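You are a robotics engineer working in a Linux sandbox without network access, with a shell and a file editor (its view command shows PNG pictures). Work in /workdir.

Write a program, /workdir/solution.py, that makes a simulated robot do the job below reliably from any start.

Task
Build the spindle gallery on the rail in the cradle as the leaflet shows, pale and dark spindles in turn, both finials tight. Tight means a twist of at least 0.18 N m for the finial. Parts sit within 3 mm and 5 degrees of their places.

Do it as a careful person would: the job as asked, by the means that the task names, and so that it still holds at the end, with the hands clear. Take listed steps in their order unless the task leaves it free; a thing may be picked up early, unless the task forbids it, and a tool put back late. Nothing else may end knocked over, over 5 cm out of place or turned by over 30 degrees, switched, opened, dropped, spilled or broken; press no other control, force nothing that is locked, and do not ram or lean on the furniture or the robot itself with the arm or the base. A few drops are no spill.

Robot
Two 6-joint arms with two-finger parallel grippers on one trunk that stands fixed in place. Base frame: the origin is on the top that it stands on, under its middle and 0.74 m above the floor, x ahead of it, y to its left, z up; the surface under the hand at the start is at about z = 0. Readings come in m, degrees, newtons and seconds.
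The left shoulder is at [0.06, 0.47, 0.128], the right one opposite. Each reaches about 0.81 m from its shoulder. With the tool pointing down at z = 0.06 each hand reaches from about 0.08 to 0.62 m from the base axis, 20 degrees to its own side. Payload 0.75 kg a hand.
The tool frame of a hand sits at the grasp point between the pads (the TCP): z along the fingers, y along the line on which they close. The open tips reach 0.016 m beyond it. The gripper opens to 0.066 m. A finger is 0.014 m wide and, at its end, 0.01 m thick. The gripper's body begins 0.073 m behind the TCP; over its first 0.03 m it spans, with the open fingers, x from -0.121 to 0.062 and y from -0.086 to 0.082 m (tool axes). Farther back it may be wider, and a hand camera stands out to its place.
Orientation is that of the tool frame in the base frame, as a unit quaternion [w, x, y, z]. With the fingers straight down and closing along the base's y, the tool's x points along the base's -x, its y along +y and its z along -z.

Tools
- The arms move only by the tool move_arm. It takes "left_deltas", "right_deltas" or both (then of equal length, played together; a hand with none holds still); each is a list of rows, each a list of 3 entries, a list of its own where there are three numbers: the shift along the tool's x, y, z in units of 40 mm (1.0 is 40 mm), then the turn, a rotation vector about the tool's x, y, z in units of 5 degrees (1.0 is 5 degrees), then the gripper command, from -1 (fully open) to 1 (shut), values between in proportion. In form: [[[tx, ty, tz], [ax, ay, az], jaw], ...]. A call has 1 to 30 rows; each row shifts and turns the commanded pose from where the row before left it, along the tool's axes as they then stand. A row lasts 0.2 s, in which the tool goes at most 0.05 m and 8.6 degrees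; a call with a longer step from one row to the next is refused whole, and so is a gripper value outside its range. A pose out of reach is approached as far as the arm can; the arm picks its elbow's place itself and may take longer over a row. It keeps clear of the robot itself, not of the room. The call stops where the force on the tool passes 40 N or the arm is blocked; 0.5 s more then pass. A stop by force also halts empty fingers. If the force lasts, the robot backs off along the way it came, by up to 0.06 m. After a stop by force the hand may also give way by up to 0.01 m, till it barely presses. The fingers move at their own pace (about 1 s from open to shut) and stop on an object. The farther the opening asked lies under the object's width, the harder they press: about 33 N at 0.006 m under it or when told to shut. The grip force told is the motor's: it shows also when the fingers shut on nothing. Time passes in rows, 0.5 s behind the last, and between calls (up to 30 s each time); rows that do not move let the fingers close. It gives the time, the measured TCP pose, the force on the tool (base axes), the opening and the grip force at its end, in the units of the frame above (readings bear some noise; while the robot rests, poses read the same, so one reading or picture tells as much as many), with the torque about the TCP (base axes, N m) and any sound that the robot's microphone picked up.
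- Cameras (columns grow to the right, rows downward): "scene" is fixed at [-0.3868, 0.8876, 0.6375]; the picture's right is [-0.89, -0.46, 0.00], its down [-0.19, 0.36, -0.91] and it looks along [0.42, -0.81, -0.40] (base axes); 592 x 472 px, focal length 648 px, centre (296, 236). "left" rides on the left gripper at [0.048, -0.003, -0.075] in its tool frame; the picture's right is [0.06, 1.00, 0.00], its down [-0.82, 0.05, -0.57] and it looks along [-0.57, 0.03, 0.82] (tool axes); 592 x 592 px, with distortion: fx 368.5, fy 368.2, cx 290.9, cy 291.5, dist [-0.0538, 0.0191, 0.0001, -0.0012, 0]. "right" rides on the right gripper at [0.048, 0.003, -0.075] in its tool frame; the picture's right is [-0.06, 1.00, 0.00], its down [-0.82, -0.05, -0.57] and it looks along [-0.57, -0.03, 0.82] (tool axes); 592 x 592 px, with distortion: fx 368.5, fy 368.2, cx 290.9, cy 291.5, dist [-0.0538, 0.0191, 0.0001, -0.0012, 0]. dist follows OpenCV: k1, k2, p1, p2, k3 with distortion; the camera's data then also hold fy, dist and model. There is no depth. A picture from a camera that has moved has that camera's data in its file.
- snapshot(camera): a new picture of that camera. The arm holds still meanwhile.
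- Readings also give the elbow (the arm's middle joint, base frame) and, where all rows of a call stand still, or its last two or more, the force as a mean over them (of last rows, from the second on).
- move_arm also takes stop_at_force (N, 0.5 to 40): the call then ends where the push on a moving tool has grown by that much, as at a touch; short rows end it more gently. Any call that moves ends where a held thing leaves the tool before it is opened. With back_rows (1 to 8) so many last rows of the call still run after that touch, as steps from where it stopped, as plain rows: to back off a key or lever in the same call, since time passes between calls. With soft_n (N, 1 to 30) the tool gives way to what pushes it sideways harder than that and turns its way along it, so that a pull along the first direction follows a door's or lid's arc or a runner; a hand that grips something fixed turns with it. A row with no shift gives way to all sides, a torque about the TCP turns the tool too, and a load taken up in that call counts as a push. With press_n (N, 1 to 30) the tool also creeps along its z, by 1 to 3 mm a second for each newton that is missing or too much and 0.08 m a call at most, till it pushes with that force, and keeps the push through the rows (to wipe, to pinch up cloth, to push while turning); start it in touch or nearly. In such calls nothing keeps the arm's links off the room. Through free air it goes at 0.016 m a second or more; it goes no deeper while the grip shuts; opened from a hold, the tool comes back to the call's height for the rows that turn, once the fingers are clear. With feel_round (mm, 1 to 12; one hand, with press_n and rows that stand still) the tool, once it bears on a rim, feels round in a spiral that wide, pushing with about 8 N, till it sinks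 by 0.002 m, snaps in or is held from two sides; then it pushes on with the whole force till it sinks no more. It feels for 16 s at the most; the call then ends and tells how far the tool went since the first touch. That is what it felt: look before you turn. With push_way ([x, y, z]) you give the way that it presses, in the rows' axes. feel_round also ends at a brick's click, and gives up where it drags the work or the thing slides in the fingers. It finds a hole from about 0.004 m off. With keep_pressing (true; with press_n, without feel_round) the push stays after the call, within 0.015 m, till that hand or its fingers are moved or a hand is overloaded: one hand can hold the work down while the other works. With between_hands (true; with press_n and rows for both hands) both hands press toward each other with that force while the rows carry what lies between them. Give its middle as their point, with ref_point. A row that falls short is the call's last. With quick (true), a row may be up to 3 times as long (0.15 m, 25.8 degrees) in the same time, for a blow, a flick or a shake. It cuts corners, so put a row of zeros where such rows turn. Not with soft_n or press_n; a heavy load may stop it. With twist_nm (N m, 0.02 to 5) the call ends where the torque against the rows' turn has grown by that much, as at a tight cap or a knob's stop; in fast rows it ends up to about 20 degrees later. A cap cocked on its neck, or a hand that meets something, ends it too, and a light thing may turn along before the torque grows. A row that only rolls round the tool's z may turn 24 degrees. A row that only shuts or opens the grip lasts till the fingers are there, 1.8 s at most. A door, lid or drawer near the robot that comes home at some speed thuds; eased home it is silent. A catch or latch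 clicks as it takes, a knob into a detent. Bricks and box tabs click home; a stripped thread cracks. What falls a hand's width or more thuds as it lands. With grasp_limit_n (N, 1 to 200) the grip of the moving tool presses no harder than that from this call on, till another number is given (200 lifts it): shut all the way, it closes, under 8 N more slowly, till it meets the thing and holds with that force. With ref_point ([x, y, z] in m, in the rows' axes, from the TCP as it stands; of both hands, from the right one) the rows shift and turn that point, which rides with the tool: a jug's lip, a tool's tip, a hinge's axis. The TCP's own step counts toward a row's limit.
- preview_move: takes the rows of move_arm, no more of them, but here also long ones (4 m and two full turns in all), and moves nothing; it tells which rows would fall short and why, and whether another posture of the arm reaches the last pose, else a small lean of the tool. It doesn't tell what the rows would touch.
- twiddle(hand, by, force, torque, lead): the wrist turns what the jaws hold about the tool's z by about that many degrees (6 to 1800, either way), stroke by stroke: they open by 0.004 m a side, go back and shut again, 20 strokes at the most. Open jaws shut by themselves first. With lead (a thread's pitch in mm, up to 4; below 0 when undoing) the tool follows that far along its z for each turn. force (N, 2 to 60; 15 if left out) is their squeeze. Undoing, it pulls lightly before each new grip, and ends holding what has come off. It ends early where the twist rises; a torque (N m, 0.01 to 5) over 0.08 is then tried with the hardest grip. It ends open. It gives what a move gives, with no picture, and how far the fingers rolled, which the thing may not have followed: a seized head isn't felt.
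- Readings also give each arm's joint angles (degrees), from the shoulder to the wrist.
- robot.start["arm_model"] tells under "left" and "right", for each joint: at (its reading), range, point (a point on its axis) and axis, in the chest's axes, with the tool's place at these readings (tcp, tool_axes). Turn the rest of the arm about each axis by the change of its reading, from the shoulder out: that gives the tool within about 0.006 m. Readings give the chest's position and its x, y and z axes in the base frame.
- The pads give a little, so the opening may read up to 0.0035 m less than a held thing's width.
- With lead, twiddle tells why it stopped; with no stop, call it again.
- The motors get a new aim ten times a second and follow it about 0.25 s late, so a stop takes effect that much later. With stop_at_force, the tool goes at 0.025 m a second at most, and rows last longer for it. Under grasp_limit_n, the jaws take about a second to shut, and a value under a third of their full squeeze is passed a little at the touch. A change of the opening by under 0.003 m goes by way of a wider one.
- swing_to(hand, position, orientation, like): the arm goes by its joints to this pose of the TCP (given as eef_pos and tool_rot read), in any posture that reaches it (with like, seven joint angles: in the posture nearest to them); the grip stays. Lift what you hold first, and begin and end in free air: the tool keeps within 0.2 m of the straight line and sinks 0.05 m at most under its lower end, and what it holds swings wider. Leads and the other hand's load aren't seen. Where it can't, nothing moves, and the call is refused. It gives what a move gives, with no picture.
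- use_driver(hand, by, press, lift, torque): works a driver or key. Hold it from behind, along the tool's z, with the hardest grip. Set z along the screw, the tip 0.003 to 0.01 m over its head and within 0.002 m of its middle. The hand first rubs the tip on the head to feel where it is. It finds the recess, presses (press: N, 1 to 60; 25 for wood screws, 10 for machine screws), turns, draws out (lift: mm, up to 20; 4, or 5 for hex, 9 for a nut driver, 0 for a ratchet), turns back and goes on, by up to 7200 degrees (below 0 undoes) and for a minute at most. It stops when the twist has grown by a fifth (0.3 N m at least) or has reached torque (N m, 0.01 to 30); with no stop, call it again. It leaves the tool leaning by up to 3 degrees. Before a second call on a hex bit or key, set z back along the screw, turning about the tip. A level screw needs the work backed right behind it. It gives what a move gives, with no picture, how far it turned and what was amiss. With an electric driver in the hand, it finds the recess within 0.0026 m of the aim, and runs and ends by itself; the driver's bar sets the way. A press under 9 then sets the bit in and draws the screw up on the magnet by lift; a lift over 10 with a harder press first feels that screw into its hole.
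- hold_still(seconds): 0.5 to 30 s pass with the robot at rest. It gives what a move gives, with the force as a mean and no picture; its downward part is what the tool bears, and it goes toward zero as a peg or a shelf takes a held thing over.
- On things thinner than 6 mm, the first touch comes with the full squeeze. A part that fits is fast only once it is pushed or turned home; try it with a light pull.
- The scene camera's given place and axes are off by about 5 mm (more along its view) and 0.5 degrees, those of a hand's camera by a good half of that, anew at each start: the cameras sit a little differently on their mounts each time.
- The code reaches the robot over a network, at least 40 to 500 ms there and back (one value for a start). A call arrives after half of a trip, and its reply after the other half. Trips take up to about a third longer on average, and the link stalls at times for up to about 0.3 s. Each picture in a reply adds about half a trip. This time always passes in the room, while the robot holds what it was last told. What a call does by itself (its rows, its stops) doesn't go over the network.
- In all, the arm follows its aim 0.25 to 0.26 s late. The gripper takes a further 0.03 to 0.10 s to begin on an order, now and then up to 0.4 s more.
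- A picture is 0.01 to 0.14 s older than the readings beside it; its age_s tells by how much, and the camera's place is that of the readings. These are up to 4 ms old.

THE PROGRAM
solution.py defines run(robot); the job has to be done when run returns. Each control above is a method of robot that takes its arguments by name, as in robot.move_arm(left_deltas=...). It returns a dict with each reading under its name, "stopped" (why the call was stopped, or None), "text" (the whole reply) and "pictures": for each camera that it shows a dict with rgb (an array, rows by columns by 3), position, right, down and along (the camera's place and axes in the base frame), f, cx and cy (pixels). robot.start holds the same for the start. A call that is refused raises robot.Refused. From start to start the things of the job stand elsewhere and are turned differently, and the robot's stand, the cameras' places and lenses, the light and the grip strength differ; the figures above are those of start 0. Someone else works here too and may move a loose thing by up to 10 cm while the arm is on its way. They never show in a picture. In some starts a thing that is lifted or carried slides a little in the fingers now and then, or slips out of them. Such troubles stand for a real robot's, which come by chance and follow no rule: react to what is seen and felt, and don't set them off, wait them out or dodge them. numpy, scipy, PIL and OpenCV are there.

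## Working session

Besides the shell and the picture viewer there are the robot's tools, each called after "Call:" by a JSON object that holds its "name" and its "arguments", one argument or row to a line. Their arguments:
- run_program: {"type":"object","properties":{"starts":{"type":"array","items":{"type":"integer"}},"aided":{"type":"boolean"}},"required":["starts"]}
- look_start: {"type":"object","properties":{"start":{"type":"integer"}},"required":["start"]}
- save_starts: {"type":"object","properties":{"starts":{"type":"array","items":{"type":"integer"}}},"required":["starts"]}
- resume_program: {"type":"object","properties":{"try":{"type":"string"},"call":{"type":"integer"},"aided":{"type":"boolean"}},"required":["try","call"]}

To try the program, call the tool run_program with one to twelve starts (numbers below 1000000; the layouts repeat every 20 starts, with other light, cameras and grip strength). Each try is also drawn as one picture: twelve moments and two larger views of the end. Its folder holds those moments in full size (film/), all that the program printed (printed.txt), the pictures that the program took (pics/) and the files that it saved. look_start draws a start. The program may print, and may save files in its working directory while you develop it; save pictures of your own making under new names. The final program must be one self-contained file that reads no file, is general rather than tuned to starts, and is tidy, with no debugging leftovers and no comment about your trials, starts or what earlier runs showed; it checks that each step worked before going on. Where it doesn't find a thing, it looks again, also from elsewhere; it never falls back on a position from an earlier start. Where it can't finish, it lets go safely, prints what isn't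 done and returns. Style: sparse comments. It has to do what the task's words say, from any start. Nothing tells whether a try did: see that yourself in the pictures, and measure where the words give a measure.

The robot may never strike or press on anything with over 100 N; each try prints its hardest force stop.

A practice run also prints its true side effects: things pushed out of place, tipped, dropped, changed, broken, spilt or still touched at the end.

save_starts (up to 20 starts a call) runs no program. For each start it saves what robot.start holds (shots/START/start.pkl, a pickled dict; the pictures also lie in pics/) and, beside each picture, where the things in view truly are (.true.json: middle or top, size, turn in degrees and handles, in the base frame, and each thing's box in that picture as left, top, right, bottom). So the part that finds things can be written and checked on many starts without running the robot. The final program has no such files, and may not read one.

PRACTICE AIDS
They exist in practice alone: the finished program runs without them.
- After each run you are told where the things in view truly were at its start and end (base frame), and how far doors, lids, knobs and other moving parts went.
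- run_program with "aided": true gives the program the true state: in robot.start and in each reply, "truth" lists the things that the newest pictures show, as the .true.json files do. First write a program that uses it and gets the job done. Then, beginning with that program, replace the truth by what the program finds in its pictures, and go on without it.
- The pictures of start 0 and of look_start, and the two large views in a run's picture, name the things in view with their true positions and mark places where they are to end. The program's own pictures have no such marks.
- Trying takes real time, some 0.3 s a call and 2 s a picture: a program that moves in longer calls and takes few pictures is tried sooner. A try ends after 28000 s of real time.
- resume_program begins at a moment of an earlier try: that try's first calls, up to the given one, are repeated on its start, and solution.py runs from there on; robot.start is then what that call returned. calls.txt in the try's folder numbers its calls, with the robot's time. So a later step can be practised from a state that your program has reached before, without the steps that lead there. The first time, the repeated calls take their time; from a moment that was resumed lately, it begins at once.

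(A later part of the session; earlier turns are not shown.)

```bash
cd /workdir && cat src/e_arm.py src/f_plan.py
```

```text
# ---------------------------------------------------------------- the arms

FULL_OPENING, LONGEST = 66.0, 592.0
LOWEST, HIGHEST = np.array([-170, -85, 0, -150, 12, -165]), np.array([170, 78, 160, 150, 120, 165])


class Trouble(Exception):
    pass


def reachable(side, T, longest=LONGEST):
    q = joints(side, T)
    return 130 < stretch(side, T) <= longest and bool(((q >= LOWEST) & (q <= HIGHEST)).all())


def within_reach(side, T):
    """T, drawn toward the shoulder if it lies too far out, and turned if it lies beyond a joint's end."""
    wanted = T[:3, 3]
    for _ in range(6):
        T = pose(*wanted - T[:3, 3]) @ T
        w = wanted - HAND * T[:3, 2] - SHOULDER[side]
        share = np.sqrt(max(LONGEST ** 2 - w[2] ** 2, 0)) / norm(w[:2])
        q = joints(side, pose(*(min(share, 1) - 1) * w[:2]) @ T)
        T = forward(side, np.clip(q, LOWEST - 2, HIGHEST + 2))
        if ((q > LOWEST - 2.1) & (q < HIGHEST + 2.1)).all():
            break
    return T


def rest_pose(side):
    return pose(300, SHOULDER[side][1], 290) @ DOWN


def path(side, A, B, step):
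    """Poses on a straight line from A to B, eased at both ends, that turn the way the joints can."""
    qa, qb = joints(side, A), joints(side, B)
    count = int(np.ceil(1.2 * max(norm(B[:3, 3] - A[:3, 3]) / step, abs(qb - qa).max() / 7, 0.5)))
    poses = []
    for t in np.arange(1, count + 1) / count:
        share = t - 0.08 * np.sin(2 * np.pi * t)
        T = forward(side, qa + share * (qb - qa))
        T[:3, 3] = A[:3, 3] + share * (B[:3, 3] - A[:3, 3])
        poses.append(within_reach(side, T))
    return poses


class Arm(Hand):
    """Keeps track of the commanded pose and leads it by the joints' friction and sag."""

    def __init__(self, robot, world, side):
        super().__init__(world, side)
        self.robot, self.shift, self.jaw = robot, np.zeros(3), -1.0
        self.read(robot.start)
        self.resync()

    def read(self, reply):
        w, *xyz = reply[self.side + "_tool_rot"]
        self.reading = pose(*1000 * np.array(reply[self.side + "_eef_pos"]))
        self.reading[:3, :3] = Rotation.from_quat([*xyz, w]).as_matrix()
        self.q = joints(self.side, pose(*self.shift) @ self.reading)
        self.width = 1000 * reply[self.side + "_width"]
        self.reply = reply

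    @property
    def empty(self):
        return self.width < 3.5

    def lag(self, q):
        radius = norm(forward(self.side, q)[:2, 3] - SHOULDER[self.side][:2]) / 1000
        sag = np.array([0, 0.46 - 3.65 * radius, -0.38, 0.06, -0.07, 0])
        return sag + self.slack * [0.17, 0.35 + 1.9 * radius, 0.4, 0.14, 0.28, 0.17]

    def resync(self):
        """After a call that has moved the commanded pose by itself."""
        self.slack, self.sure = np.zeros(6), False
        self.command = self.q.copy()

    def row(self, step):
        step = unpose(step)
        return [(step[:3] / 40).tolist(), (step[3:] / 5).tolist(), self.jaw]

    def can_reach(self, T):
        """Asks the robot whether the hand could come down to T, and a little further, without meeting its body."""
        inward = SHOULDER[self.side][:2] - T[:2, 3]
        if norm(inward) > 250:
            return True
        T = pose(*6 * inward / norm(inward), -8) @ T
        stations = [joints(self.side, S) - self.error for S in (rest_pose(self.side), pose(z=200) @ T, T)]
        poses = [forward(self.side, q) for a, b in zip([self.command] + stations, stations) for q in np.linspace(a, b, 4)]
        rows = [self.row(inv(A) @ B) for A, B in zip(poses, poses[1:])]
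        try:
            text = self.robot.preview_move(**{self.side + "_deltas": rows})["text"]
        except self.robot.Refused:
            return True
        return f" {len(rows)} (" not in text

    def play_rows(self, rows, options):
        """False if the stop that the options ask for came; any other stop is a trouble."""
        try:
            self.read(self.robot.move_arm(**{self.side + "_deltas": rows}, **options))
        except self.robot.Refused as refusal:
            self.resync()
            raise Trouble(f"a move was refused: {refusal}")
        if self.reply["stopped"]:
            self.resync()
            if not {"stop_at_force", "twist_nm"} & set(options):
                raise Trouble(self.reply["stopped"])
        elif "out of reach" in self.reply["text"]:
            self.resync()
            raise Trouble(f"the {self.side} hand fell short")
        return not self.reply["stopped"]

    def send(self, commands, **options):
        rows, last = [], forward(self.side, self.command)
        for q in commands:
            T = forward(self.side, q)
            step = unpose(inv(last) @ T)
            count = int(max(norm(step[:3]) / 45, norm(step[3:]) / 8)) + 1
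            for share in 1 / np.arange(count, 0, -1):
                ahead = between(last, T, share)
                rows.append(self.row(inv(last) @ ahead))
                last = ahead
        self.command = commands[-1]
        return all(self.play_rows(rows[i:i + 30], options) for i in range(0, len(rows), 30))

    def move(self, *goals, step=30, **options):
        """Through true poses of the tool."""
        commands, q, here = [], self.q, self.place
        for goal in goals:
            height = here[2, 3]
            for T in path(self.side, here, within_reach(self.side, goal), step):
                ahead = joints(self.side, T) - self.error
                self.slack = np.clip(self.slack + (ahead - q) / 0.06, -1, 1)
                q, here = ahead, T
                commands.append(q + self.lag(q))
        done = self.send(commands, **options)
        if not options and goals[-1][2, 3] < height + 1:
            self.command = self.command + (0.6 if self.sure else 1) * (self.q - q)
            self.sure = True
        return done

    def roll(self, degrees, step=24, sink=0.0, **options):
        """Turns the last joint alone."""
        count = int(abs(degrees) / step) + 1
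        self.command = joints(self.side, forward(self.side, self.command) @ pose(z=sink, rz=degrees))
        done = self.play_rows([self.row(pose(z=sink / count, rz=degrees / count))] * count, options)
        if "press_n" in options:
            self.resync()
        return done

    def grip(self, width, **options):
        self.jaw = float(np.clip(1 - 2 * width / FULL_OPENING, -1, 1))
        self.send([self.command], **options)

    def look(self):
        picture = self.robot.snapshot(camera=self.side)["pictures"][self.side]
        view = View(self.side, picture, self.width)
        self.shift += 0.25 * (view.tool[:3, 3] - self.reading[:3, 3] - self.shift)
        self.q = view.q
        self.advance(view.q)
        view.camera = self.camera(view)
        return view


# ---------------------------------------------------------------- room to move


def solid(x, y, z, hx, hy, hz, radius=0, rx=0):
    """A box, rounded out by radius, with points along its edges."""
    half = np.array([hx, hy, hz], float)
    points = []
    for k in range(3):
        for corner in block(hx, hy, -hz, hz):
            line = np.tile(corner, (min(int(half[k] / 4) + 2, 40), 1))
            line[:, k] = np.linspace(-half[k], half[k], len(line))
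            points.append(line)
    return pose(x, y, z, rx), half, radius, np.unique(np.vstack(points), axis=0)


SPINDLE_SOLIDS = [solid(0, 0, 0, 0, 0, 21, 7), solid(0, 0, 0, 0, 0, 34, 4)]
SOLIDS = {
    "rail": [solid(0, 0, 9, 172, 34, 9), solid(0, 0, 22, 150, 17, 5)],
    "spindle rack": [solid(0, 0, 10, 75, 48, 9)],
    "post rack": [solid(0, 0, 10, 65, 28, 9)],
    "top rail": [solid(0, 0, 0, 150, 12, 8)],
    "leaflet": [solid(0, 67, 132, 214, 0, 148, 3, -26.8), solid(0, 163, 132, 214, 0, 136, 3, 12.5)],
    "post": [solid(0, 0, -7, 11, 11, 28), solid(0, 0, 0, 0, 0, 45, 3)],
    "spindle": SPINDLE_SOLIDS, "pale": SPINDLE_SOLIDS, "dark": SPINDLE_SOLIDS,
    "finial": [solid(0, 0, 0, 0, 0, 4, 14)],
}
ROBOT_SOLIDS = [solid(0, 0, 30, 0, 0, 20, 55), solid(-70, 0, 300, 60, 0, 300, 40),
                *[solid(60, y, 90, 0, 0, 70, 60) for y in (-470, 470)],
                *[solid(60, y, 0, 70, 70, 10, 5) for y in (-470, 470)]]
FINGER_SLICES = ((17, 2, 8, 0, 8), (2, -13, 13, 1.5, 13), (-13, -30, 18, 3, 19), (-30, -50, 24, 4.5, 26),
                 (-50, -73, 32, 6, 29))


def hand_solids(width):
    fingers = [solid(0, s * (width + y0 + y1) / 2, (z0 + z1) / 2, hx, (y1 - y0) / 2, (z0 - z1) / 2)
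               for z0, z1, hx, y0, y1 in FINGER_SLICES for s in (-1, 1)]
    return fingers + [solid(0, 0, -95, 42, max(74, width / 2 + 53), 22, 2), solid(48, 0, -83, 14, 15, 12, 2),
                      solid(-81, 0, -113, 41, 30, 37, 2), solid(0, 0, -190, 0, 0, 50, 50)]


class Crowd:
    """Solids that keep their places to one another."""

    def __init__(self, placed):
        solids = [(T @ S, half, radius, points) for T, group in placed for S, half, radius, points in group]
        self.frames = np.array([inv(s[0]) for s in solids])
        self.half, self.radius = np.array([s[1] for s in solids]), np.array([s[2] for s in solids], float)
        self.points = np.vstack([apply(s[0], s[3]) for s in solids])
        self.owner = np.concatenate([np.full(len(s[3]), i) for i, s in enumerate(solids)])
        self.starts = np.searchsorted(self.owner, range(len(solids)))
        self.low, self.high = self.bounds(self.points)

    def bounds(self, points):
        return (np.minimum.reduceat(points, self.starts) - self.radius[:, None],
                np.maximum.reduceat(points, self.starts) + self.radius[:, None])

    def distance(self, points, padding=0, among=slice(None)):
        frames = self.frames[among]
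        local = points @ frames[:, :3, :3].transpose(0, 2, 1) + frames[:, None, :3, 3]
        outside = np.maximum(abs(local) - self.half[among, None], 0)
        return (np.sqrt(np.einsum("ijk,ijk->ij", outside, outside)) - self.radius[among, None] - padding).min(initial=200)

    def gap(self, other, T, enough=15):
        """The least distance to another crowd that stands at T; none if that one reaches into the table."""
        points = apply(T, other.points)
        low, high = other.bounds(points)
        if low[:, 2].min() < 0:
            return 0
        near = ((low[:, None] < self.high + enough) & (high[:, None] > self.low - enough)).all(-1)
        mine, theirs = near.any(0), near.any(1)
        a, b = mine[self.owner], theirs[other.owner]
        return min(enough, self.distance(points[b], other.radius[other.owner[b]], mine),
                   other.distance(apply(inv(T), self.points[a]), self.radius[self.owner[a]], theirs))


@lru_cache(None)
def hand_crowd(width):
    return Crowd([(np.eye(4), hand_solids(width))])


def obstacles(world, but=None):
    return Crowd([(np.eye(4), ROBOT_SOLIDS)] + [(t.place, SOLIDS[t.kind]) for t in world.things
                                                if t.known and not t.held and t is not but])


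# For each part: its width, the opening to reach round it, the height of the grip on it, the step of its symmetry.
GRIPS = {"post": (22, 42, 0, 90), "pale": (14, 30, 2, 15), "dark": (14, 30, 2, 15),
         "top rail": (24, 42, 2, 180), "finial": (28, 48, 1.5, 15)}


def grasp(kind, tilt=0, roll=0, shift=0, depth=11):
    """The tool in the part's frame, leaning by tilt with its camera side low."""
    return pose(shift, 0, GRIPS[kind][2], rx=roll) @ pose(ry=-tilt) @ DOWN @ pose(z=-depth)


def grasps(kind, T):
    """For a part at T: (cost, grasp at the pick, grasp once the jaws have squared the part), the cheapest first."""
    if kind == "top rail":
        options = [(abs(tilt) / 5 + abs(roll) / 2 + abs(shift) / 10, grasp(kind, tilt, roll, shift), grasp(kind, tilt, 0, shift))
                   for tilt in (0, 10, 20, 30) for roll in (0, -5, 5, -10, 10) for shift in (0, -20, 20, -40, 40)]
    elif lean(T) > 45:
        depth = {"post": 11, "finial": 11}.get(kind, 14.5)
        options = [(tilt / 10, *[grasp(kind, tilt, depth=depth)] * 2) for tilt in (50, 55, 60, 65, 70, 80, 90)]
    else:
        options = [(tilt / 5 if tilt >= 0 else 4 - tilt / 3, *[grasp(kind, tilt)] * 2)
                   for tilt in (0, 10, 15, 20, 25, 30, 35, 40, 45, 50, -10, -20)]
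    return sorted(options, key=lambda option: option[0])


def variants(kind, T):
    """The poses in which a part looks the same as at T."""
    same = [T @ pose(rz=yaw) for yaw in range(0, 360, GRIPS[kind][3])]
    return same + [S @ pose(rx=180) for S in same] if kind in ("pale", "dark") and lean(T) > 45 else same


SIGHT_LINE = np.linspace((48, 0, -75), (0, 0, 11), 30)[:25]


def posture_cost(side, T, longest):
    if not (reachable(side, T, longest) and reachable(side, pose(z=35) @ T)):
        return np.inf
    q = joints(side, T)
    return max(stretch(side, T) - 545, 0) / 8 + max(35 - q[4], 0) / 6 + (q[5] / 100) ** 2 + (q[3] / 60) ** 2


def best_variant(side, kind, T, G, room, penalty, width, longest=582):
    """The cheapest (cost, variant of T) at which the tool can come down with the grasp G."""
    best = np.inf, T
    for posture, V in sorted(((posture_cost(side, V @ G, longest), V) for V in variants(kind, T)), key=lambda c: c[0]):
        gap, cost = np.inf, posture
        for z in (0, 12, 25, 45):
            if cost < best[0]:
                gap = min(gap, room.gap(hand_crowd(width), pose(z=z) @ V @ G))
                cost = posture + 30 / (1 + gap) - 30 / 16 if gap > 0.5 else np.inf
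        if cost < best[0]:
            cost += 3 * (room.distance(apply(V @ G, SIGHT_LINE)) < 4) + penalty(side, V @ G)
            best = min(best, (cost, V), key=lambda c: c[0])
    return best


Berth = namedtuple("Berth", "holder local")
Route = namedtuple("Route", "cost side part begin grasp berth")


def berth_place(berth):
    return berth.holder.place @ berth.local if berth.holder else berth.local


class Planner:
    """Chooses arm, grasp and turn for taking a part to a berth: a pose in a holder or, without one, on the table."""

    def __init__(self, world, penalty):
        self.room = lru_cache(None)(lambda part: obstacles(world, but=part))
        self.penalty, self.known = penalty, {}

    def best(self, side, part, T, G, *limits):
        key = side, part, T.tobytes(), G.tobytes(), limits
            self.known[key] = best_variant(side, part.kind, T, G, self.room(part), self.penalty, *limits)

    def leave(self, side, part, G, berth):
        """The cost of leaving a part, held by G, at a berth, and the berth turned to suit."""
        screwed = part.kind == "finial" and berth.holder is not None
        if screwed and lean(G) < 174:
            return np.inf, berth
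        cost, end = self.best(side, part, berth_place(berth), G, GRIPS[part.kind][0] + 8, 570 if screwed else 582)
        return cost, Berth(berth.holder, inv(berth.holder.place) @ end if berth.holder else end)

    def route(self, part, start, berth, bound):
        best = Route(bound, *[None] * 5)
        for cost, G, held in grasps(part.kind, start):
            for side in SHOULDER if cost < best.cost else ():
                there = cost + self.leave(side, part, held, berth)[0]
                if there < best.cost:
                    here, begin = self.best(side, part, start, G, GRIPS[part.kind][1])
                    best = min(best, Route(here + there, side, part, begin, G, berth), key=lambda r: r.cost)
        return best

    def table_berths(self, part, rest):
        """Clear spots on the table, those that both arms reach best first."""
        solids = Crowd([(rest, SOLIDS[part.kind])])
        spots = [pose(x, y) for x in range(100, 460, 20) for y in range(-240, 241, 30)]
        gaps = [max(self.room(part).gap(solids, pose(z=2) @ T, 70), 0) for T in spots]
        costs = [500 / (1 + gap) + max(stretch(side, T @ DOWN) for side in SHOULDER) / 8 for T, gap in zip(spots, gaps)]
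        return [Berth(None, spots[i] @ rest) for i in np.argsort(costs)[:15] if gaps[i] > 20]

    def plan(self, parts, goal, stopovers):
        """The best route for one of the parts: to the goal or, where that is hard, to a stopover. May be None."""
        best = Route(np.inf, *[None] * 5)
        for part in parts:
            best = min(best, self.route(part, part.place, goal, best.cost), key=lambda r: r.cost)
        for part in parts:
            for berth in stopovers(part) if best.cost > 18 else ():
                onward = self.route(part, berth_place(berth), goal, best.cost - 8)
                first = self.route(part, part.place, berth, best.cost - 8) if onward.side else onward
                if first.side:
                    best = first._replace(cost=max(first.cost, onward.cost) + 8)
        return best if best.side else None
```

```bash
cd /workdir && cat src/a_geom.py src/b_shapes.py src/c_view.py
```

```text
"""Builds the spindle gallery. Lengths are in mm and angles in degrees."""
from collections import namedtuple
from functools import lru_cache

import cv2
import numpy as np
from numpy.linalg import inv, norm
from scipy.spatial.transform import Rotation

# ---------------------------------------------------------------- geometry


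def turn(vector):
    return cv2.Rodrigues(np.radians(np.asarray(vector, float)))[0]


def pose(x=0, y=0, z=0, rx=0, ry=0, rz=0):
    T = np.eye(4)
    T[:3, :3], T[:3, 3] = turn((rx, ry, rz)), (x, y, z)
    return T


def unpose(T):
    return np.r_[T[:3, 3], Rotation.from_matrix(T[:3, :3]).as_rotvec(degrees=True)]


def apply(T, points):
    return np.asarray(points) @ T[:3, :3].T + T[:3, 3]


def between(A, B, share):
    T = A @ pose(0, 0, 0, *share * unpose(inv(A) @ B)[3:])
    T[:3, 3] = A[:3, 3] + share * (B[:3, 3] - A[:3, 3])
    return T


def heading(T):
    return np.degrees(np.arctan2(T[1, 0], T[0, 0]))


def lean(T):
    return np.degrees(np.arccos(np.clip(T[2, 2], -1, 1)))


DOWN = pose(ry=180)
UPPER_ARM, FOREARM, HAND = 305.9, 300.0, 199.8
SHOULDER = {"left": np.array([60, 470, 128.2]), "right": np.array([60, -470, 128.2])}
FLANGE = turn((0, 90, 0))


def forward(side, q):
    upper = turn((0, 0, q[0])) @ turn((0, q[1], 0))
    fore = upper @ turn((0, q[2] - 90, 0))
    hand = fore @ turn((q[3], 0, 0)) @ turn((0, q[4], 0)) @ turn((q[5], 0, 0))
    T = np.eye(4)
    T[:3, :3] = hand @ FLANGE
    T[:3, 3] = SHOULDER[side] + UPPER_ARM * upper[:, 2] + FOREARM * fore[:, 0] + HAND * hand[:, 0]
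    return T


def stretch(side, T):
    return norm(T[:3, 3] - HAND * T[:3, 2] - SHOULDER[side])


def joints(side, T):
    w = T[:3, 3] - HAND * T[:3, 2] - SHOULDER[side]
    a, b, d = UPPER_ARM, FOREARM, np.clip(norm(w), 20, UPPER_ARM + FOREARM - 0.01)
    q0, q1, q2 = np.degrees([
        np.arctan2(w[1], w[0]),
        np.arctan2(np.hypot(w[0], w[1]), w[2]) - np.arccos((a * a + d * d - b * b) / (2 * a * d)),
        np.pi - np.arccos((a * a + b * b - d * d) / (2 * a * b))])
    M = (turn((0, 0, q0)) @ turn((0, q1 + q2 - 90, 0))).T @ T[:3, :3] @ FLANGE.T
    wrist = np.arctan2(M[1, 0], -M[2, 0]), np.arccos(np.clip(M[0, 0], -1, 1)), np.arctan2(M[0, 1], M[0, 2])
    return np.r_[q0, q1, q2, np.degrees(wrist)]


# ---------------------------------------------------------------- shapes

COLOURS = {"table": (125, 125, 125), "rail": (178, 122, 90), "cradle": (100, 72, 68), "rack": (185, 160, 122),
           "pale": (170, 147, 108), "dark": (78, 53, 40), "post": (135, 85, 58), "hole": (58, 32, 18),
           "steel": (165, 165, 165), "finger": (38, 38, 38), "rail side": (115, 70, 48), "rack side": (125, 105, 75),
           "cradle side": (52, 35, 33), "paper": (200, 200, 200)}
RAIL_TOP, RACK_TOP, POST_X = 27.0, 19.0, 128.0


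def block(hx, hy, z0, z1, x=0, y=0):
    return np.array([(x + a * hx, y + b * hy, z) for a in (-1, 1) for b in (-1, 1) for z in (z0, z1)], float)


def lathe(*profile, x=0, y=0):
    a = np.arange(24) * np.pi / 12
    return np.vstack([np.c_[x + 1.005 * r * np.cos(a), y + 1.005 * r * np.sin(a), z + 0 * a] for r, z in profile])


def mirrored(piece):
    return piece * (1, 1, -1)


SPINDLE_END = [lathe((4.5, 15), (5.5, 17.5), (4.2, 21)), lathe((4.2, 21), (6.5, 24), (6.5, 28))]
SPINDLE_TENON = lathe((4, 28), (4, 36.3), (2.5, 38))
SPINDLE = [lathe((4.5, -15), (7, -7), (7, 7), (4.5, 15)), *SPINDLE_END, *map(mirrored, SPINDLE_END), SPINDLE_TENON]
SPINDLE_PLACES = [pose(x, y, 47) for x in (-54, -18, 18, 54) for y in (-28, 28)]
POST_PLACES = [pose(x, 0, 54) for x in (-35, 35)]


def slab(colour, hx, hy, z0, z1):
    return [(colour + " side", [block(hx, hy, z0, z1)]), (colour, [block(hx, hy, z1, z1)])]


def holes(z, places, radius=None):
    return ("hole", [lathe((radius, z), x=x, y=y) if radius else block(6.2, 6.2, z, z, x, y) for x, y in places])


# A shape is a list of bodies, each a colour and convex pieces, in the order that they cover one another.
SHAPES = {
    "rail": [*slab("cradle", 172, 34.2, 0, 17.3), *slab("rail", 150, 17, 17.3, RAIL_TOP),
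             holes(RAIL_TOP, [(30 * i, 0) for i in range(-3, 4)], 4.1), holes(RAIL_TOP, [(-POST_X, 0), (POST_X, 0)])],
    "spindle rack": [*slab("rack", 75, 48, 0, RACK_TOP), holes(RACK_TOP, [T[:2, 3] for T in SPINDLE_PLACES], 4.3)],
    "post rack": [*slab("rack", 65, 28, 0, RACK_TOP), holes(RACK_TOP, [T[:2, 3] for T in POST_PLACES])],
    "top rail": [*slab("rail", 150, 12, -8, 8), holes(8, [(-POST_X, 0), (POST_X, 0)], 3.5)],
    "leaflet": [("paper", [np.array([(x, y, z) for x in (-215, 215) for y, z in ((0, 0), (134, 265), (193, 0))])])],
    "post": [("post", [block(11, 11, -35, 21)]), ("steel", [lathe((3, 21), (3, 47), (2.2, 48))])],
    "spindle": [(None, SPINDLE)],
    "pale": [("pale", SPINDLE)],
    "dark": [("dark", SPINDLE)],
    "finial": [("dark", [lathe((11.2, -18), (11.2, -16), (7.6, -11.5)), lathe((4.9, 13.5), (3, 18)),
                         lathe((7.6, -11.5), (14, -4.5), (14, 5.7), (4.9, 13.5))])],
}


def moved(T, bodies):
    return [(colour, [apply(T, piece) for piece in pieces]) for colour, pieces in bodies]


def finger_bodies(width):
    """The fingers as their own camera sees them, and the carriages that hide the corners of the picture."""
    plate = np.array([(7.7, 0, 16.9), (-2.1, 0, 16.9), (7.7, 2.2, 16.9),
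                      (-28.1, 7.2, -55), (22.4, 7.2, -55), (22.4, 32.6, -55)]) + (0, width / 2, 0)
    carriage = block(25, 40, -60, -41, y=width / 2 + 56)
    return [("finger", [plate, plate * (1, -1, 1)]), (None, [carriage, carriage * (1, -1, 1)])]


# ---------------------------------------------------------------- pictures

MOUNT = {"left": pose(47.6, -2.7, -74.1, -28.07, -26.42, 83.63),
         "right": pose(47.5, 2.7, -74.9, -26.83, -28.53, 90.22)}
TONES = {name: np.log(np.array(rgb) + 10.0) for name, rgb in COLOURS.items()}
# A fit: the correction, its covariance, the share of the outline found, that share among the points that fix the
# thing along its length, the number of points, and a source of other guesses along that length.
Fit = namedtuple("Fit", "step spread share lengthwise count slides")


def contrast(step):
    """A difference of log colours, with its brightness part played down."""
    return step - 0.7 * step.mean(-1, keepdims=True)


class View:
    def __init__(self, side, picture, width=66):
        self.side = side
        u, _, vt = np.linalg.svd(np.c_[picture["right"], picture["down"], picture["along"]])
        camera = pose(*1000 * np.array(picture["position"]))
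        camera[:3, :3] = u @ vt
        self.tool = camera @ inv(MOUNT[side])
        self.q, self.width, self.camera = joints(side, self.tool), width, camera
        self.f = np.array([picture["f"], picture.get("fy", picture["f"])])
        self.c = np.array([picture["cx"], picture["cy"]])
        K = np.array([[self.f[0], 0, self.c[0]], [0, self.f[1], self.c[1]], [0, 0, 1]])
        self.size = np.array(picture["rgb"].shape[1::-1])
        maps = cv2.initUndistortRectifyMap(K, np.array(picture.get("dist", [0] * 5), float), None, K,
                                           tuple(self.size.tolist()), cv2.CV_32FC1)
        sharp = cv2.remap(picture["rgb"].astype(np.float32), *maps, cv2.INTER_CUBIC, borderMode=cv2.BORDER_REPLICATE)
        self.image = cv2.GaussianBlur(np.maximum(sharp, 0), (0, 0), 0.7)

    def project(self, P):
        return P[..., :2] / np.maximum(P[..., 2:], 1) * self.f + self.c

    def rays(self, uv):
        return np.c_[(uv - self.c) / self.f, np.ones(len(uv))]

    def sample(self, uv):
        flat = uv.astype(np.float32).reshape(len(uv), -1, 2)
        values = cv2.remap(self.image, flat, None, cv2.INTER_LINEAR, borderMode=cv2.BORDER_REPLICATE)
        return values.reshape(*uv.shape[:-1], 3)

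    def inside(self, uv, margin=4):
        return ((uv > margin) & (uv < self.size - 1 - margin)).all(-1)

    def lookup(self, grid, uv):
        u = np.clip(np.round(uv), 0, self.size - 1).astype(int)
        return grid[u[..., 1], u[..., 0]]

    def tones(self, hidden):
        """Log colours over the table's own: brightness, redness and warmth."""
        tone = np.log(cv2.GaussianBlur(self.image, (0, 0), 0.8) + 10)
        free = tone[::4, ::4][~hidden[::4, ::4]]
        warmth = free[:, 0] - free[:, 2]
        tone -= np.median(free[warmth <= np.percentile(warmth, 50)], 0) if len(free) else 0
        return tone.mean(-1), tone[..., 0] - tone[..., 1], tone[..., 0] - tone[..., 2]

    def hull(self, P):
        behind = P[:, 2] < 10
        if behind.all():
            return None
        if behind.any():
            a, b = P[behind][:, None], P[~behind][None]
            P = np.vstack([P[~behind], (a + (b - a) * (10 - a[..., 2:]) / (b - a)[..., 2:]).reshape(-1, 3)])
        uv = self.project(P)
        if (uv.max(0) < 0).any() or (uv.min(0) > self.size).any():
            return None
        return P[cv2.convexHull(uv.astype(np.float32), returnPoints=False)[:, 0]]

    def paint(self, bodies):
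        """bodies: (colour, pieces in camera axes), the last on top. Gives their labels and their hulls."""
        labels, hulls = np.zeros(self.size[::-1], np.uint8), []
        for label, (colour, pieces) in enumerate(bodies, 1):
            hulls.append([h for h in map(self.hull, pieces) if h is not None and len(h) > 2])
            for h in hulls[-1]:
                corners = np.round(self.project(h) * 8).astype(np.int32)
                cv2.fillConvexPoly(labels, corners, label, shift=3)
                if colour is None:
                    cv2.polylines(labels, [corners], True, label, 12, shift=3)
        return labels, hulls

    def outline(self, bodies, wanted):
        """Visible outline points of the wanted bodies, their outward normals and the colour step across them."""
        labels, hulls = self.paint(bodies)
        tones = np.array([TONES["table"]] + [TONES.get(colour, [np.nan] * 3) for colour, _ in bodies])
        found = [np.zeros((0, 8))]
        for k in wanted:
            for h in hulls[k]:
                uv, h2 = self.project(h), np.roll(h, -1, 0)
                along = np.roll(uv, -1, 0) - uv
                length = norm(along, axis=1) + 1e-9
                ends = np.cumsum(length)
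                s = np.arange(1, ends[-1], np.clip(ends[-1] / 50, 2.5, 4.5))
                i = np.searchsorted(ends, s)
                t = (1 - (ends[i] - s) / length[i])[:, None]
                at, normal = uv[i] + t * along[i], along[i, ::-1] * (1, -1) / length[i, None]
                t = t * h[i, 2:] / (t * h[i, 2:] + (1 - t) * h2[i, 2:])
                inner, outer = self.lookup(labels, at - 1.5 * normal), self.lookup(labels, at + 2.5 * normal)
                step = contrast(tones[k + 1] - tones[outer])
                keep = self.inside(at) & (inner == k + 1) & (outer <= k) & (norm(step, axis=1) > 0.17)
                found.append(np.c_[h[i] + t * (h2[i] - h[i]), normal, step][keep])
        found = np.vstack(found)
        return found[:, :3], found[:, 3:5], found[:, 5:] / norm(found[:, 5:], axis=1, keepdims=True)

    def profiles(self, uv, normal, step, reach):
        """Along each normal: the offsets, how well the colour step there matches, and its strength."""
        d = np.arange(-reach - 1.5, reach + 1.51, 0.5)
        across = normal[:, None, None, ::-1] * (1, -1) * np.array([-1.2, 0, 1.2])[:, None]
        colour = self.sample(uv[:, None, None] + d[:, None, None] * normal[:, None, None] + across).mean(2)
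        a, b = colour[:, :-6], colour[:, 6:]
        match = (contrast(np.log((a + 10) / (b + 10))) * step[:, None]).sum(-1)
        return d[3:-3], match, norm(colour[:, 1:-5] - colour[:, 5:-1], axis=-1)

    def edges(self, uv, normal, step, reach):
        """Offset of the best edge on each normal, and the trust in it."""
        d, match, strength = self.profiles(uv, normal, step, reach + 1)
        peak = (strength[:, 1:-1] >= strength[:, :-2]) & (strength[:, 1:-1] > strength[:, 2:])
        score = peak * np.tanh(np.maximum(match[:, 1:-1], 0) / 0.25) * np.exp(-(d[1:-1] / reach) ** 2)
        i, k = np.arange(len(uv)), score.argmax(1) + 1
        a, b, c = strength[i, k - 1], strength[i, k], strength[i, k + 1]
        shift = np.clip(0.25 * (a - c) / np.minimum(a - 2 * b + c, -1e-6), -0.5, 0.5)
        return d[k] + shift, peak[i, k - 1] * np.clip((match[i, k] - 0.02) / 0.06, 0, 1)

    def best_shift(self, uv, normal, step, spread):
        """The shift in the picture that lays an outline on its edges best."""
        reach = int(np.clip(2.5 * spread, 6, 50))
        d, match, _ = self.profiles(uv, normal, step, int(1.45 * reach))
        match = cv2.GaussianBlur(np.tanh(np.maximum(match, 0) / 0.2).astype(np.float32), (15, 1), 3)
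        grid = np.mgrid[-reach:reach + 1:2, -reach:reach + 1:2].reshape(2, -1).T
        k = np.clip(np.round((grid @ normal.T - d[0]) * 2).astype(int), 0, len(d) - 1)
        score = match[np.arange(len(uv)), k].mean(1) * np.exp(-0.03 * (norm(grid, axis=1) / spread) ** 2)
        return grid[score.argmax()]

    def slopes(self, M, P, normal):
        """How far outline points move along their normals with the six motions of the frame M."""
        g = normal * self.f / P[:, 2:]
        g = np.c_[g, -(g * P[:, :2]).sum(1) / P[:, 2]]
        return np.c_[g @ M[:3, :3], np.radians(np.cross(P - M[:3, 3], g) @ M[:3, :3])]

    def best_slides(self, P, normal, step, way, weight):
        """The two shifts along way, other than none, that lay an outline on edges best."""
        shifts = np.arange(-45, 45, np.clip(np.median(P[:, 2]) / self.f[0], 0.4, 1))
        uv = self.project(P + shifts[:, None, None] * way)
        ratio = (self.sample(uv - 2 * normal) + 10) / (self.sample(uv + 2 * normal) + 10)
        match = np.tanh(np.maximum((contrast(np.log(ratio)) * step).sum(-1), 0) / 0.2)
        score, found = np.where(self.inside(uv), match, 0.5) @ weight, [0]
        for _ in range(2):
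            score[abs(shifts - found[-1]) < 3] = 0
            found.append(shifts[score.argmax()])
        return found[1:]

    def settle(self, M0, S, scene, x, reaches):
        """Draws the outline onto the edges near it, starting from the correction x."""
        weight = inv(S)
        for reach in reaches:
            M = M0 @ pose(*x)
            P, normal, step = self.outline(*scene(M))
            if len(P) < 12:
                return Fit(x, S, 0.0, 0.0, len(P), None)
            J = self.slopes(M, P, normal)
            offset, trust = self.edges(self.project(P), normal, step, max(reach, 3))
            dx = np.zeros(6)
            for _ in range(6):
                w = trust / (1 + ((J @ dx - offset) / (0.3 * reach)) ** 2) * min(1, 120 / len(P))
                H = J.T @ (w[:, None] * J) + weight
                dx = np.linalg.solve(H, J.T @ (w * offset) - weight @ x)
            x = x + dx
        found = (trust > 0.5) & (abs(J @ dx - offset) < 0.9 + 0.4 * self.f[0] / P[:, 2])
        flow = np.array([self.project(P + way) - self.project(P) for way in M[:3, :3].T])
        across = ((flow * normal).sum(-1) / (norm(flow, axis=-1) + 1e-9)) ** 2
        axis = across.sum(1).argmin()
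        lengthwise = (across[axis] @ found + 6 * found.mean()) / (across[axis].sum() + 6)
        slides = lambda: [pose(*np.eye(3)[axis] * d) for d in self.best_slides(P, normal, step, M[:3, axis], across[axis])]
        return Fit(x, inv(H), found.mean(), lengthwise, len(P), slides)

    def fit(self, M0, S, scene, widest=20):
        """Fits a pose, expected at M0 in camera axes with covariance S. scene(M) gives the bodies and those to fit."""
        x, reaches = np.zeros(6), (5, 4, 3, 2)
        P, normal, step = self.outline(*scene(M0))
        if len(P) >= 12:
            J = self.slopes(M0, P, normal)
            spread = min(widest, np.median(np.sqrt((J @ S * J).sum(1))))
            if spread > 3:
                offset = normal @ self.best_shift(self.project(P), normal, step, spread)
                x, reaches = np.linalg.solve(J.T @ J / len(P) + inv(S), J.T @ offset / len(P)), (8, 6, 4, 3, 2)
        first = best = self.settle(M0, S, scene, x, reaches)
        if first.share > 0.3 and first.lengthwise < 0.8:  # long edges and rows of holes also fit where they are not
            for slide in first.slides():
                start = unpose(pose(*first.step) @ slide)
                other = self.settle(M0, S + np.outer(start - first.step, start - first.step), scene, start, (6, 4, 3, 2))
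                if other.share > best.share and other.lengthwise > max(best.lengthwise, first.lengthwise + 0.12, 0.65):
                    best = other
        return best
```

```bash
cd /workdir && cat src/d_world.py dev/dbg.py; ls runs/016_start51 | head -20; ls runs/016_start51 | wc -l
```

```text
# ---------------------------------------------------------------- the map

COLUMNS = ("post", "spindle", "pale", "dark")
ON_TABLE = (40, 40, 0.2, 0.15, 0.15, 20)
IN_HOLE = (0.1, 0.1, 0.1, 0.2, 0.2, 0.3)
FIT_FLOOR = np.diag([0.08, 0.08, 0.08, 0.08, 0.08, 0.05]) ** 2
PLAY = np.array([0.15, 0.2, 0.25, 0.4, 0.4, 0.35])
CELL, CELLS, MAP_MIDDLE = 2.5, 500, np.array([250.0, -40.0])


class Unknown:
    """Six numbers of the map's joint estimate."""

    def __init__(self, world, spread=(0,) * 6):
        self.world, self.at = world, np.arange(6) + len(world.x)
        world.x, world.P = np.pad(world.x, (0, 6)), np.pad(world.P, (0, 6))
        self.loosen(spread)

    @property
    def value(self):
        return self.world.x[self.at]

    def loosen(self, spread):
        self.world.P[self.at, self.at] += np.square(spread)

    def fade(self, keep, spread):
        self.world.x[self.at] *= keep
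        self.world.P[self.at] *= np.reshape(keep, (-1, 1))
        self.world.P[:, self.at] *= keep
        self.loosen(spread)


class Thing(Unknown):
    def __init__(self, world, kind):
        super().__init__(world)
        self.kind, self.parent, self.base, self.last = kind, None, None, pose(*MAP_MIDDLE)
        world.things.append(self)

    def put(self, parent, T, spread):
        self.parent, self.base = parent, T
        self.fade(0, spread)

    def lose(self):
        self.last, self.parent, self.base = self.place, None, None

    def chain(self):
        return [self] + (self.parent.chain() if self.parent else [])

    @property
    def known(self):
        return self.base is not None and (not isinstance(self.parent, Thing) or self.parent.known)

    @property
    def held(self):
        return isinstance(self.parent, Hand)

    @property
    def local(self):
        return self.base @ pose(*self.value)

    @property
    def place(self):
        return self.parent.place @ self.local if self.parent else self.local

    @property
    def layer(self):
        if self.held:
            return 5
        if self.kind in COLUMNS:
            return 1
        if self.kind == "leaflet":
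            return -1
        if self.kind == "top rail":
            return 2 if self.parent else 0
        return (3 if self.parent else 1) if self.kind == "finial" else 0


class Hand:
    """Where a hand and its camera truly are: lasting joint errors, passing ones, and the camera's seat."""

    def __init__(self, world, side):
        self.world, self.side, self.q, self.last_seen = world, side, np.zeros(6), np.zeros(6)
        self.bias = Unknown(world, (0.5, 0.8, 1.0, 2.5, 2.5, 3.0))
        self.play = Unknown(world, PLAY)
        self.eye = Unknown(world, (2, 2, 4, 0.3, 0.3, 0.3))
        world.hands[side] = self

    def chain(self):
        return [self.bias, self.play]

    @property
    def error(self):
        return self.bias.value + self.play.value

    @property
    def place(self):
        return forward(self.side, self.q + self.error)

    @property
    def mount(self):
        return MOUNT[self.side] @ pose(*self.eye.value)

    def camera(self, view):
        return forward(self.side, view.q + self.error) @ self.mount

    def advance(self, q):
        travel = abs(q - self.last_seen)
        keep = 0.995 * np.exp(-0.5 * ((travel + 0.3 * travel.max()) / 12) ** 2)
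        self.play.fade(keep, PLAY * np.sqrt(1 - keep ** 2))
        self.bias.loosen(np.full(6, 0.015 * np.sqrt(travel[1:5].max())))
        self.last_seen = q


class World:
    def __init__(self):
        self.x, self.P, self.things, self.hands = np.zeros(0), np.zeros((0, 0)), [], {}

    def bodies(self, view, target=None, M=None):
        """All that the view should show, and which bodies belong to the target, drawn at M."""
        hand = self.hands[view.side]
        camera = hand.camera(view)
        to_camera = inv(camera)
        away = {thing: norm(thing.place[:2, 3] - camera[:2, 3]) for thing in self.things if thing.known}
        load = min((far for thing, far in away.items() if thing.held and thing.kind in COLUMNS), default=0)
        drawn = [(4, 0, False, [(None, p) for _, p in moved(inv(hand.mount), finger_bodies(view.width))])]
        for thing, far in away.items():
            member = target in thing.chain()
            T = (M @ inv(target.place) if member else to_camera) @ thing.place
            layer = 6 if thing.layer == 1 and far < load - 12 else thing.layer
            drawn.append((layer, -far, member, moved(T, SHAPES[thing.kind])))
        if target and target.held:
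            drawn[0] = (4, 0, False, moved(inv(hand.mount), finger_bodies(view.width)))
        drawn = [(member, body) for _, _, member, shape in sorted(drawn, key=lambda d: d[:2]) for body in shape]
        return [body for _, body in drawn], [k for k, (member, body) in enumerate(drawn) if member and body[0]]

    def measure(self, view, unknowns, relative, scene, least=0.6, widest=20):
        """Fits an outline and, if enough of it is there, corrects the map. Gives the share found, None if unseen."""
        at = np.unique(np.concatenate([u.at for u in unknowns]))
        M0, J = relative(), np.zeros((6, len(self.x)))
        for i in at:
            self.x[i] += 0.01
            J[:, i] = unpose(inv(M0) @ relative()) / 0.01
            self.x[i] -= 0.01
        S = J @ self.P @ J.T + FIT_FLOOR
        fit = view.fit(M0, S, scene, widest)
        if fit.count < 20:
            return None
        if fit.step @ np.linalg.solve(S, fit.step) > 50:
            return 0.0
        share = min(fit.share, fit.lengthwise + 0.1)
        if share >= least:
            gain = self.P @ J.T @ inv(S)
            self.x += gain @ fit.step
            self.P -= gain @ (S - fit.spread) @ gain.T
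        return share

    def observe(self, view, thing, **options):
        hand = self.hands[view.side]
        share = self.measure(view, [*hand.chain(), hand.eye, *thing.chain()],
                             lambda: inv(hand.camera(view)) @ thing.place,
                             lambda M: self.bodies(view, thing, M), **options)
        view.camera = hand.camera(view)
        return share

    def follow(self, view, thing, spread, guesses=()):
        """Observes a thing that has most likely stayed put, but may have shifted by spread or to one of the guesses."""
        x, P, base, trials = self.x, self.P, thing.base, []
        for guess in (None, pose(), *guesses):
            self.x, self.P, thing.base = x.copy(), P.copy(), base
            if guess is not None:
                thing.put(thing.parent, thing.local @ guess, spread)
            share = self.observe(view, thing, least=0.45)
            if share is None and guess is None:
                return None
            trials.append(((share or 0) - 0.08 * (guess is not None), share or 0, self.x, self.P, thing.base))
            if max(t[1] for t in trials) > (0.85 if guess is None else 0.6):
                break
        _, share, self.x, self.P, thing.base = max(trials, key=lambda t: t[0])
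        view.camera = self.hands[view.side].camera(view)
        return share

    def calibrate(self, view):
        hand = self.hands[view.side]
        (colour, plates), carriages = finger_bodies(view.width)
        for plate in plates:
            self.measure(view, [hand.eye], lambda: inv(hand.mount),
                         lambda M: (moved(M, [(colour, [plate]), carriages]), [0]), least=0.8)

    def in_sight(self, view, thing):
        M = inv(self.hands[view.side].camera(view)) @ thing.place
        return len(view.outline(*self.bodies(view, thing, M))[0])

    def stuffs(self, view):
        """Which pixels show what stuff, leaving out those that known things explain."""
        hand = self.hands[view.side]
        bodies = moved(inv(hand.mount), finger_bodies(view.width))
        for thing in self.things:
            if thing.known:
                bodies += moved(inv(hand.mount) @ thing.local if thing.parent is hand
                                else inv(view.camera) @ thing.place, SHAPES[thing.kind])
        hidden = view.paint([(None, [piece for _, pieces in bodies for piece in pieces])])[0] > 0
        light, red, warm = view.tones(hidden)
        wood, reddish = warm > 0.16, red > 0.45 * warm
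        return {"seen": ~hidden,
                "rack": wood & ~reddish & (light > -0.5),
                "rail": wood & reddish & (light > -0.45),
                "dark": (warm > 0.22) & reddish & (light < -0.3),
                "paper": ~wood & (light > 0.25),
                "bare": ~wood & (light < 0.3)}

    def search(self, views, height, patches, step=4, turns=180):
        """Poses on the table at which patches (stuff, x, y, half length, half width, weight) match best."""
        axis = (np.arange(CELLS) - CELLS / 2) * CELL
        grid = np.stack([*np.meshgrid(axis + MAP_MIDDLE[0], axis + MAP_MIDDLE[1]), np.full((CELLS, CELLS), height)], -1)
        maps = {name: np.zeros((CELLS, CELLS), np.float32) for name in {"seen", *(p[0] for p in patches)}}
        for view in views:
            P = apply(inv(view.camera), grid)
            uv, stuffs = view.project(P), self.stuffs(view)
            weight = (view.inside(uv) & (P[..., 2] > 30) & view.lookup(stuffs["seen"], uv)) * (300 / norm(P, axis=-1)) ** 6
            for name in maps:
                maps[name] += weight * view.lookup(stuffs[name], uv)
        seen = maps.pop("seen") + 0.004
        maps = {name: (value + 0.4 * 0.004) / seen for name, value in maps.items()}
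        best, best_yaw = np.zeros((CELLS, CELLS), np.float32), np.zeros((CELLS, CELLS))
        for yaw in range(0, turns, step):
            A = cv2.getRotationMatrix2D((CELLS / 2, CELLS / 2), yaw, 1)
            turned = {name: cv2.warpAffine(value, A, (CELLS, CELLS)) for name, value in maps.items()}
            score = np.ones((CELLS, CELLS), np.float32)
            for name, x, y, hx, hy, weight in patches:
                mean = cv2.blur(turned[name], (2 * round(hx / CELL) + 1, 2 * round(hy / CELL) + 1))
                score *= np.roll(0.1 + 0.9 * np.maximum(mean, 0), (-round(y / CELL), -round(x / CELL)), (0, 1)) ** weight
            score = cv2.warpAffine(score, A, (CELLS, CELLS), flags=cv2.WARP_INVERSE_MAP | cv2.INTER_LINEAR)
            best_yaw[score > best] = yaw
            best = np.maximum(best, score)
        best[(abs(grid[..., 0] - 280) > 370) | (abs(grid[..., 1]) > 570)] = 0
        found = []
        for _ in range(4):
            i = np.unravel_index(best.argmax(), best.shape)
            found.append((float(best[i]), pose(*grid[i][:2], rz=best_yaw[i])))
            best[norm(grid[..., :2] - grid[i][:2], axis=-1) < 30] = 0
        return found


def framed(stuff, hx, hy, gap, weight=0.25):
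    """Patches for a box of one stuff with bare table round it."""
    return [(stuff, 0, 0, hx, hy, 1),
            *[("bare", s * (hx + gap), 0, 4, hy, weight) for s in (-1, 1)],
            *[("bare", 0, s * (hy + gap), hx, 4, weight) for s in (-1, 1)]]


# For each thing that is searched for: the height of its top, its patches, the height of its origin.
PATTERNS = {
    "rail": (RAIL_TOP, framed("rail", 150, 16, 36, 0.1), 0),
    "spindle rack": (RACK_TOP, framed("rack", 74, 47, 14), 0),
    "post rack": (RACK_TOP, framed("rack", 64, 27, 14), 0),
    "top rail": (16, framed("rail", 149, 11, 12), 8),
    "finial": (18, framed("dark", 8, 8, 20), 18),
    "leaflet": (0, [("paper", 0, 14, 208, 12, 1), ("bare", 0, -9, 208, 7, 0.5),
                    ("bare", -225, 6, 12, 8, 0.2), ("bare", 225, 6, 12, 8, 0.2)], 0),
}




# ---- debug
import os, time, pickle, builtins
_T0=time.time();_LOG=open('dbg.txt','w');_MV=open('moves.txt','w');_N=[0];_CLK=[0]
def _p(*a):
    print_(*a,file=_LOG);_LOG.flush()
print_=builtins.print
def print(*a):
    _p('##',*a)
    if str(a[0]).startswith(('Not','!')): print_(*a)
np.set_printoptions(suppress=True,linewidth=200,precision=2)
_look=Arm.look
def look(self):
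    v=_look(self);_N[0]+=1;v.n=_N[0];v.marks=None;_MV.write(repr(('look',self.side,v.q.round(3).tolist()))+'\n')
    _p('look',v.n,self.side,'t',self.reply['clock'],'at',self.place[:3,3].round(1),'w',round(self.width,1))
    if SAVE: pickle.dump((self.world.x,self.world.P,[(t.kind,getattr(t.parent,'side',None) or (t.parent and self.world.things.index(t.parent)),t.base) for t in self.world.things],v.q,v.width,self.side),open(f'st{v.n:03d}.pkl','wb'))
    return v
Arm.look=look
_fit=View.fit
def fit(self,M0,S,scene,widest=20):
    r=_fit(self,M0,S,scene,widest);x,S1,share,n=r.step,r.spread,(r.share,r.lengthwise),r.count
    self.last=(x,S,S1,share,n)
    if n>=12:
        P,N,st=self.outline(*scene(M0@pose(*x)))
        if len(P):
            uv=self.project(P);off,tr=self.edges(uv,N,st,3);ok=(tr>.5)&(abs(off)<.9+.4*self.f[0]/P[:,2])
            if self.marks is None: self.marks=[]
            self.marks.append((uv,ok))
            im=cv2.resize(np.clip(self.image,0,255).astype(np.uint8),None,fx=2,fy=2,interpolation=cv2.INTER_LINEAR)
            for uv,ok in self.marks[-3:]:
                for u,o in zip(uv,ok): cv2.circle(im,(int((u[0]*2+.5)*16),int((u[1]*2+.5)*16)),18,(0,255,0) if o else (255,0,0),-1,cv2.LINE_AA,4)
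            cv2.imwrite(f'v{self.n:03d}.jpg',im[::-1,::-1,::-1],[1,85])
    return r
View.fit=fit
_obs=World.observe
def observe(self,view,thing,**k):
    s=_obs(self,view,thing,**k);x,S,S1,share,n=view.last
    _p('   fit',view.n,thing.kind,'held' if thing.held else '',s if s is None else round(s,2),np.array(share),n,'step',x,'sd',np.sqrt(np.diag(S1)),*(['local',unpose(inv(DOWN)@thing.local)] if thing.held else []))
    return s
World.observe=observe
_send=Arm.send
def send(self,commands,**o):
    q0=self.q.copy();c0=self.command.copy();r=_send(self,commands,**o)
    _MV.write(repr((self.side,c0.round(3).tolist(),q0.round(3).tolist(),[c.round(3).tolist() for c in commands[-6:]],len(commands),self.q.round(3).tolist(),r,o,self.slack.round(2).tolist()))+'\n');_MV.flush()
    _p('   send',self.side[0],len(commands),o or '','->',self.place[:3,3].round(1),'F',self.reply[self.side+'_ft_force'],'w',round(self.width,1),(self.reply['stopped'] or '')[:130])
    return r
Arm.send=send
_loc=Scout.locate
def locate(self,t):
    r=_loc(self,t);_p('locate',t.kind,r,*([t.place[:3,3].round(1),round(heading(t.place),1)] if r else []));return r
Scout.locate=locate
_run=run
def run(robot):
    try: _run(robot)
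    finally: print_('real',round(time.time()-_T0),'cpu',round(time.process_time()),'looks',_N[0])
SAVE=True
_ls=Job.list_steps
def list_steps(self):
    _ls(self);self.steps=[s for s in self.steps if s[0] not in SKIP]
Job.list_steps=list_steps
_roll=Arm.roll
def roll(self,d,*a,**o):
    r=_roll(self,d,*a,**o);_p('   roll',round(d),o,'q5',self.q[5].round(1),'T',self.reply[self.side+'_ft_torque'],'F',self.reply[self.side+'_ft_force'],'w',round(self.width,1),(self.reply['stopped'] or '')[:100]);return r
Arm.roll=roll
_fol=World.follow
def follow(self,view,thing,*a):
    b=thing.base;l=thing.local;s=_fol(self,view,thing,*a)
    if thing.base is not b: print('! shifted',view.n,thing.kind,'held' if thing.held else '',s and round(s,2),unpose(inv(l)@thing.local).round(1))
    return s
World.follow=follow
SKIP=()
calls.txt
dbg.txt
film
film.png
moves.txt
pics
printed.txt
solution.py
st001.pkl
st002.pkl
st003.pkl
st004.pkl
st005.pkl
st006.pkl
st007.pkl
st008.pkl
st009.pkl
st010.pkl
st011.pkl
st012.pkl
360
```

```bash
cd /workdir && grep -n "##" runs/016_start51/dbg.txt | head -70
```

```text
73:## post right 0.0 lean 0 [128.   0.  62.]
101:##   hover [[0.0, -0.2, 22.5]]
106:##   hover [[-1.1, 0.9, 16.0]]
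111:##   hover [[0.8, -0.4, 20.6]]
116:##   hover [[-0.5, 0.6, 17.9]]
121:##   pushed [[0.7, 0.4, -1.4]] True
128:##   confirm post 0.8130841121495327 [ 0.2  0.  -0.8  0.1 -0.  -0.1]
129:## post right 0.1 lean 0 [-128.    0.   62.]
156:##   hover [[-1.6, -0.6, 24.3]]
161:##   hover [[-0.3, -1.4, 18.7]]
166:##   hover [[-0.9, 0.1, 17.2]]
171:##   pushed [[0.4, 0.2, -0.9]] False
178:##   confirm post 0.8461538461538461 [ 0.2  0.1 -0.7  0.2  0.   0.1]
179:## pale right 8.3 lean 25 [-90.   0.  55.]
209:##   hover [[-0.8, 1.0, 20.0]]
215:##   hover [[0.2, 0.1, 15.3]]
221:##   pushed [[0.2, -0.1, 0.2]] False
227:##   confirm pale 0.9078014184397163 [ 0.   0.1  0.1 -0.5  0.1  0. ]
228:## pale left 4.3 lean 20 [-30.   0.  55.]
258:## ! shifted 54 pale held 0.46 [-11.7  -0.6   6.1  -0.5  -9.3   0. ]
264:## ! shifted 55 pale held 0.67 [ 8.5  0.4 -6.1  0.6  5.4 -0. ]
271:##   hover [[0.6, -0.2, 23.8]]
277:##   hover [[-0.9, -0.6, 12.1]]
283:##   hover [[0.5, -1.1, 16.4]]
289:##   hover [[0.1, 0.4, 13.4]]
295:##   pushed [[0.3, -0.3, 1.6]] True
301:##   confirm pale 0.8623188405797102 [ 0.1  0.3  0.2 -0.5  0.   0. ]
302:## pale right 0.0 lean 0 [-30.   0.  55.]
333:##   hover [[1.1, -0.1, 19.3]]
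339:##   hover [[-0.4, 0.2, 13.7]]
345:##   pushed [[2.1, -0.1, -0.3]] False
351:##   confirm pale 0.8571428571428571 [ 0.3 -0.1  0.3  0.1 -0.5 -0. ]
352:## pale left 2.2 lean 10 [30.  0. 55.]
383:##   hover [[-0.7, -0.2, 18.5]]
389:##   hover [[-0.1, 0.1, 14.1]]
395:##   pushed [[0.4, 0.3, 0.1]] True
402:##   confirm pale 0.7936507936507936 [ 0.1  0.3  0.4 -0.2 -0.3 -0. ]
403:## pale left 1.0 lean 0 [90.  0. 55.]
433:##   hover [[-1.6, -0.2, 18.1]]
439:##   hover [[2.4, 0.5, 15.6]]
445:##   hover [[0.0, -0.2, 15.3]]
451:##   pushed [[-0.8, -0.5, 2.0]] False
457:##   pushed [[-0.7, -0.3, 3.5]] True
458:## ! retry pale [[-0.7, -0.3, 3.5]]
469:##   hover [[1.9, 0.9, 29.3]]
475:##   hover [[-0.7, -0.5, 14.2]]
481:##   pushed [[-0.7, 0.0, 1.8]] False
487:##   pushed [[-0.5, 0.3, 2.9]] True
488:## ! retry pale [[-0.5, 0.3, 2.9]]
499:##   hover [[2.3, 0.3, 28.1]]
505:##   hover [[1.9, 0.1, 14.1]]
511:##   pushed [[-0.7, 0.1, 2.0]] False
517:##   pushed [[-0.2, 0.3, 3.0]] True
518:## ! retry pale [[-0.2, 0.3, 3.0]]
529:##   hover [[1.4, 1.5, 29.8]]
535:##   hover [[-1.3, -0.4, 16.3]]
541:##   pushed [[-0.7, -0.4, 2.0]] False
547:##   pushed [[-0.8, 0.2, 2.4]] True
548:## ! retry pale [[-0.8, 0.2, 2.4]]
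559:##   hover [[1.2, 2.9, 29.7]]
565:##   hover [[-0.1, 1.5, 14.3]]
571:##   pushed [[-0.1, 0.3, 1.7]] False
577:##   pushed [[0.0, 0.4, 2.7]] True
578:## ! retry pale [[0.0, 0.4, 2.7]]
589:##   hover [[3.9, -0.9, 27.9]]
595:##   hover [[0.3, 0.6, 15.6]]
601:##   hover [[-1.1, -1.8, 12.3]]
607:##   hover [[-1.7, -2.4, 12.0]]
613:##   hover [[-1.9, -1.9, 12.8]]
619:##   pushed [[-0.5, -0.2, 2.1]] False
```

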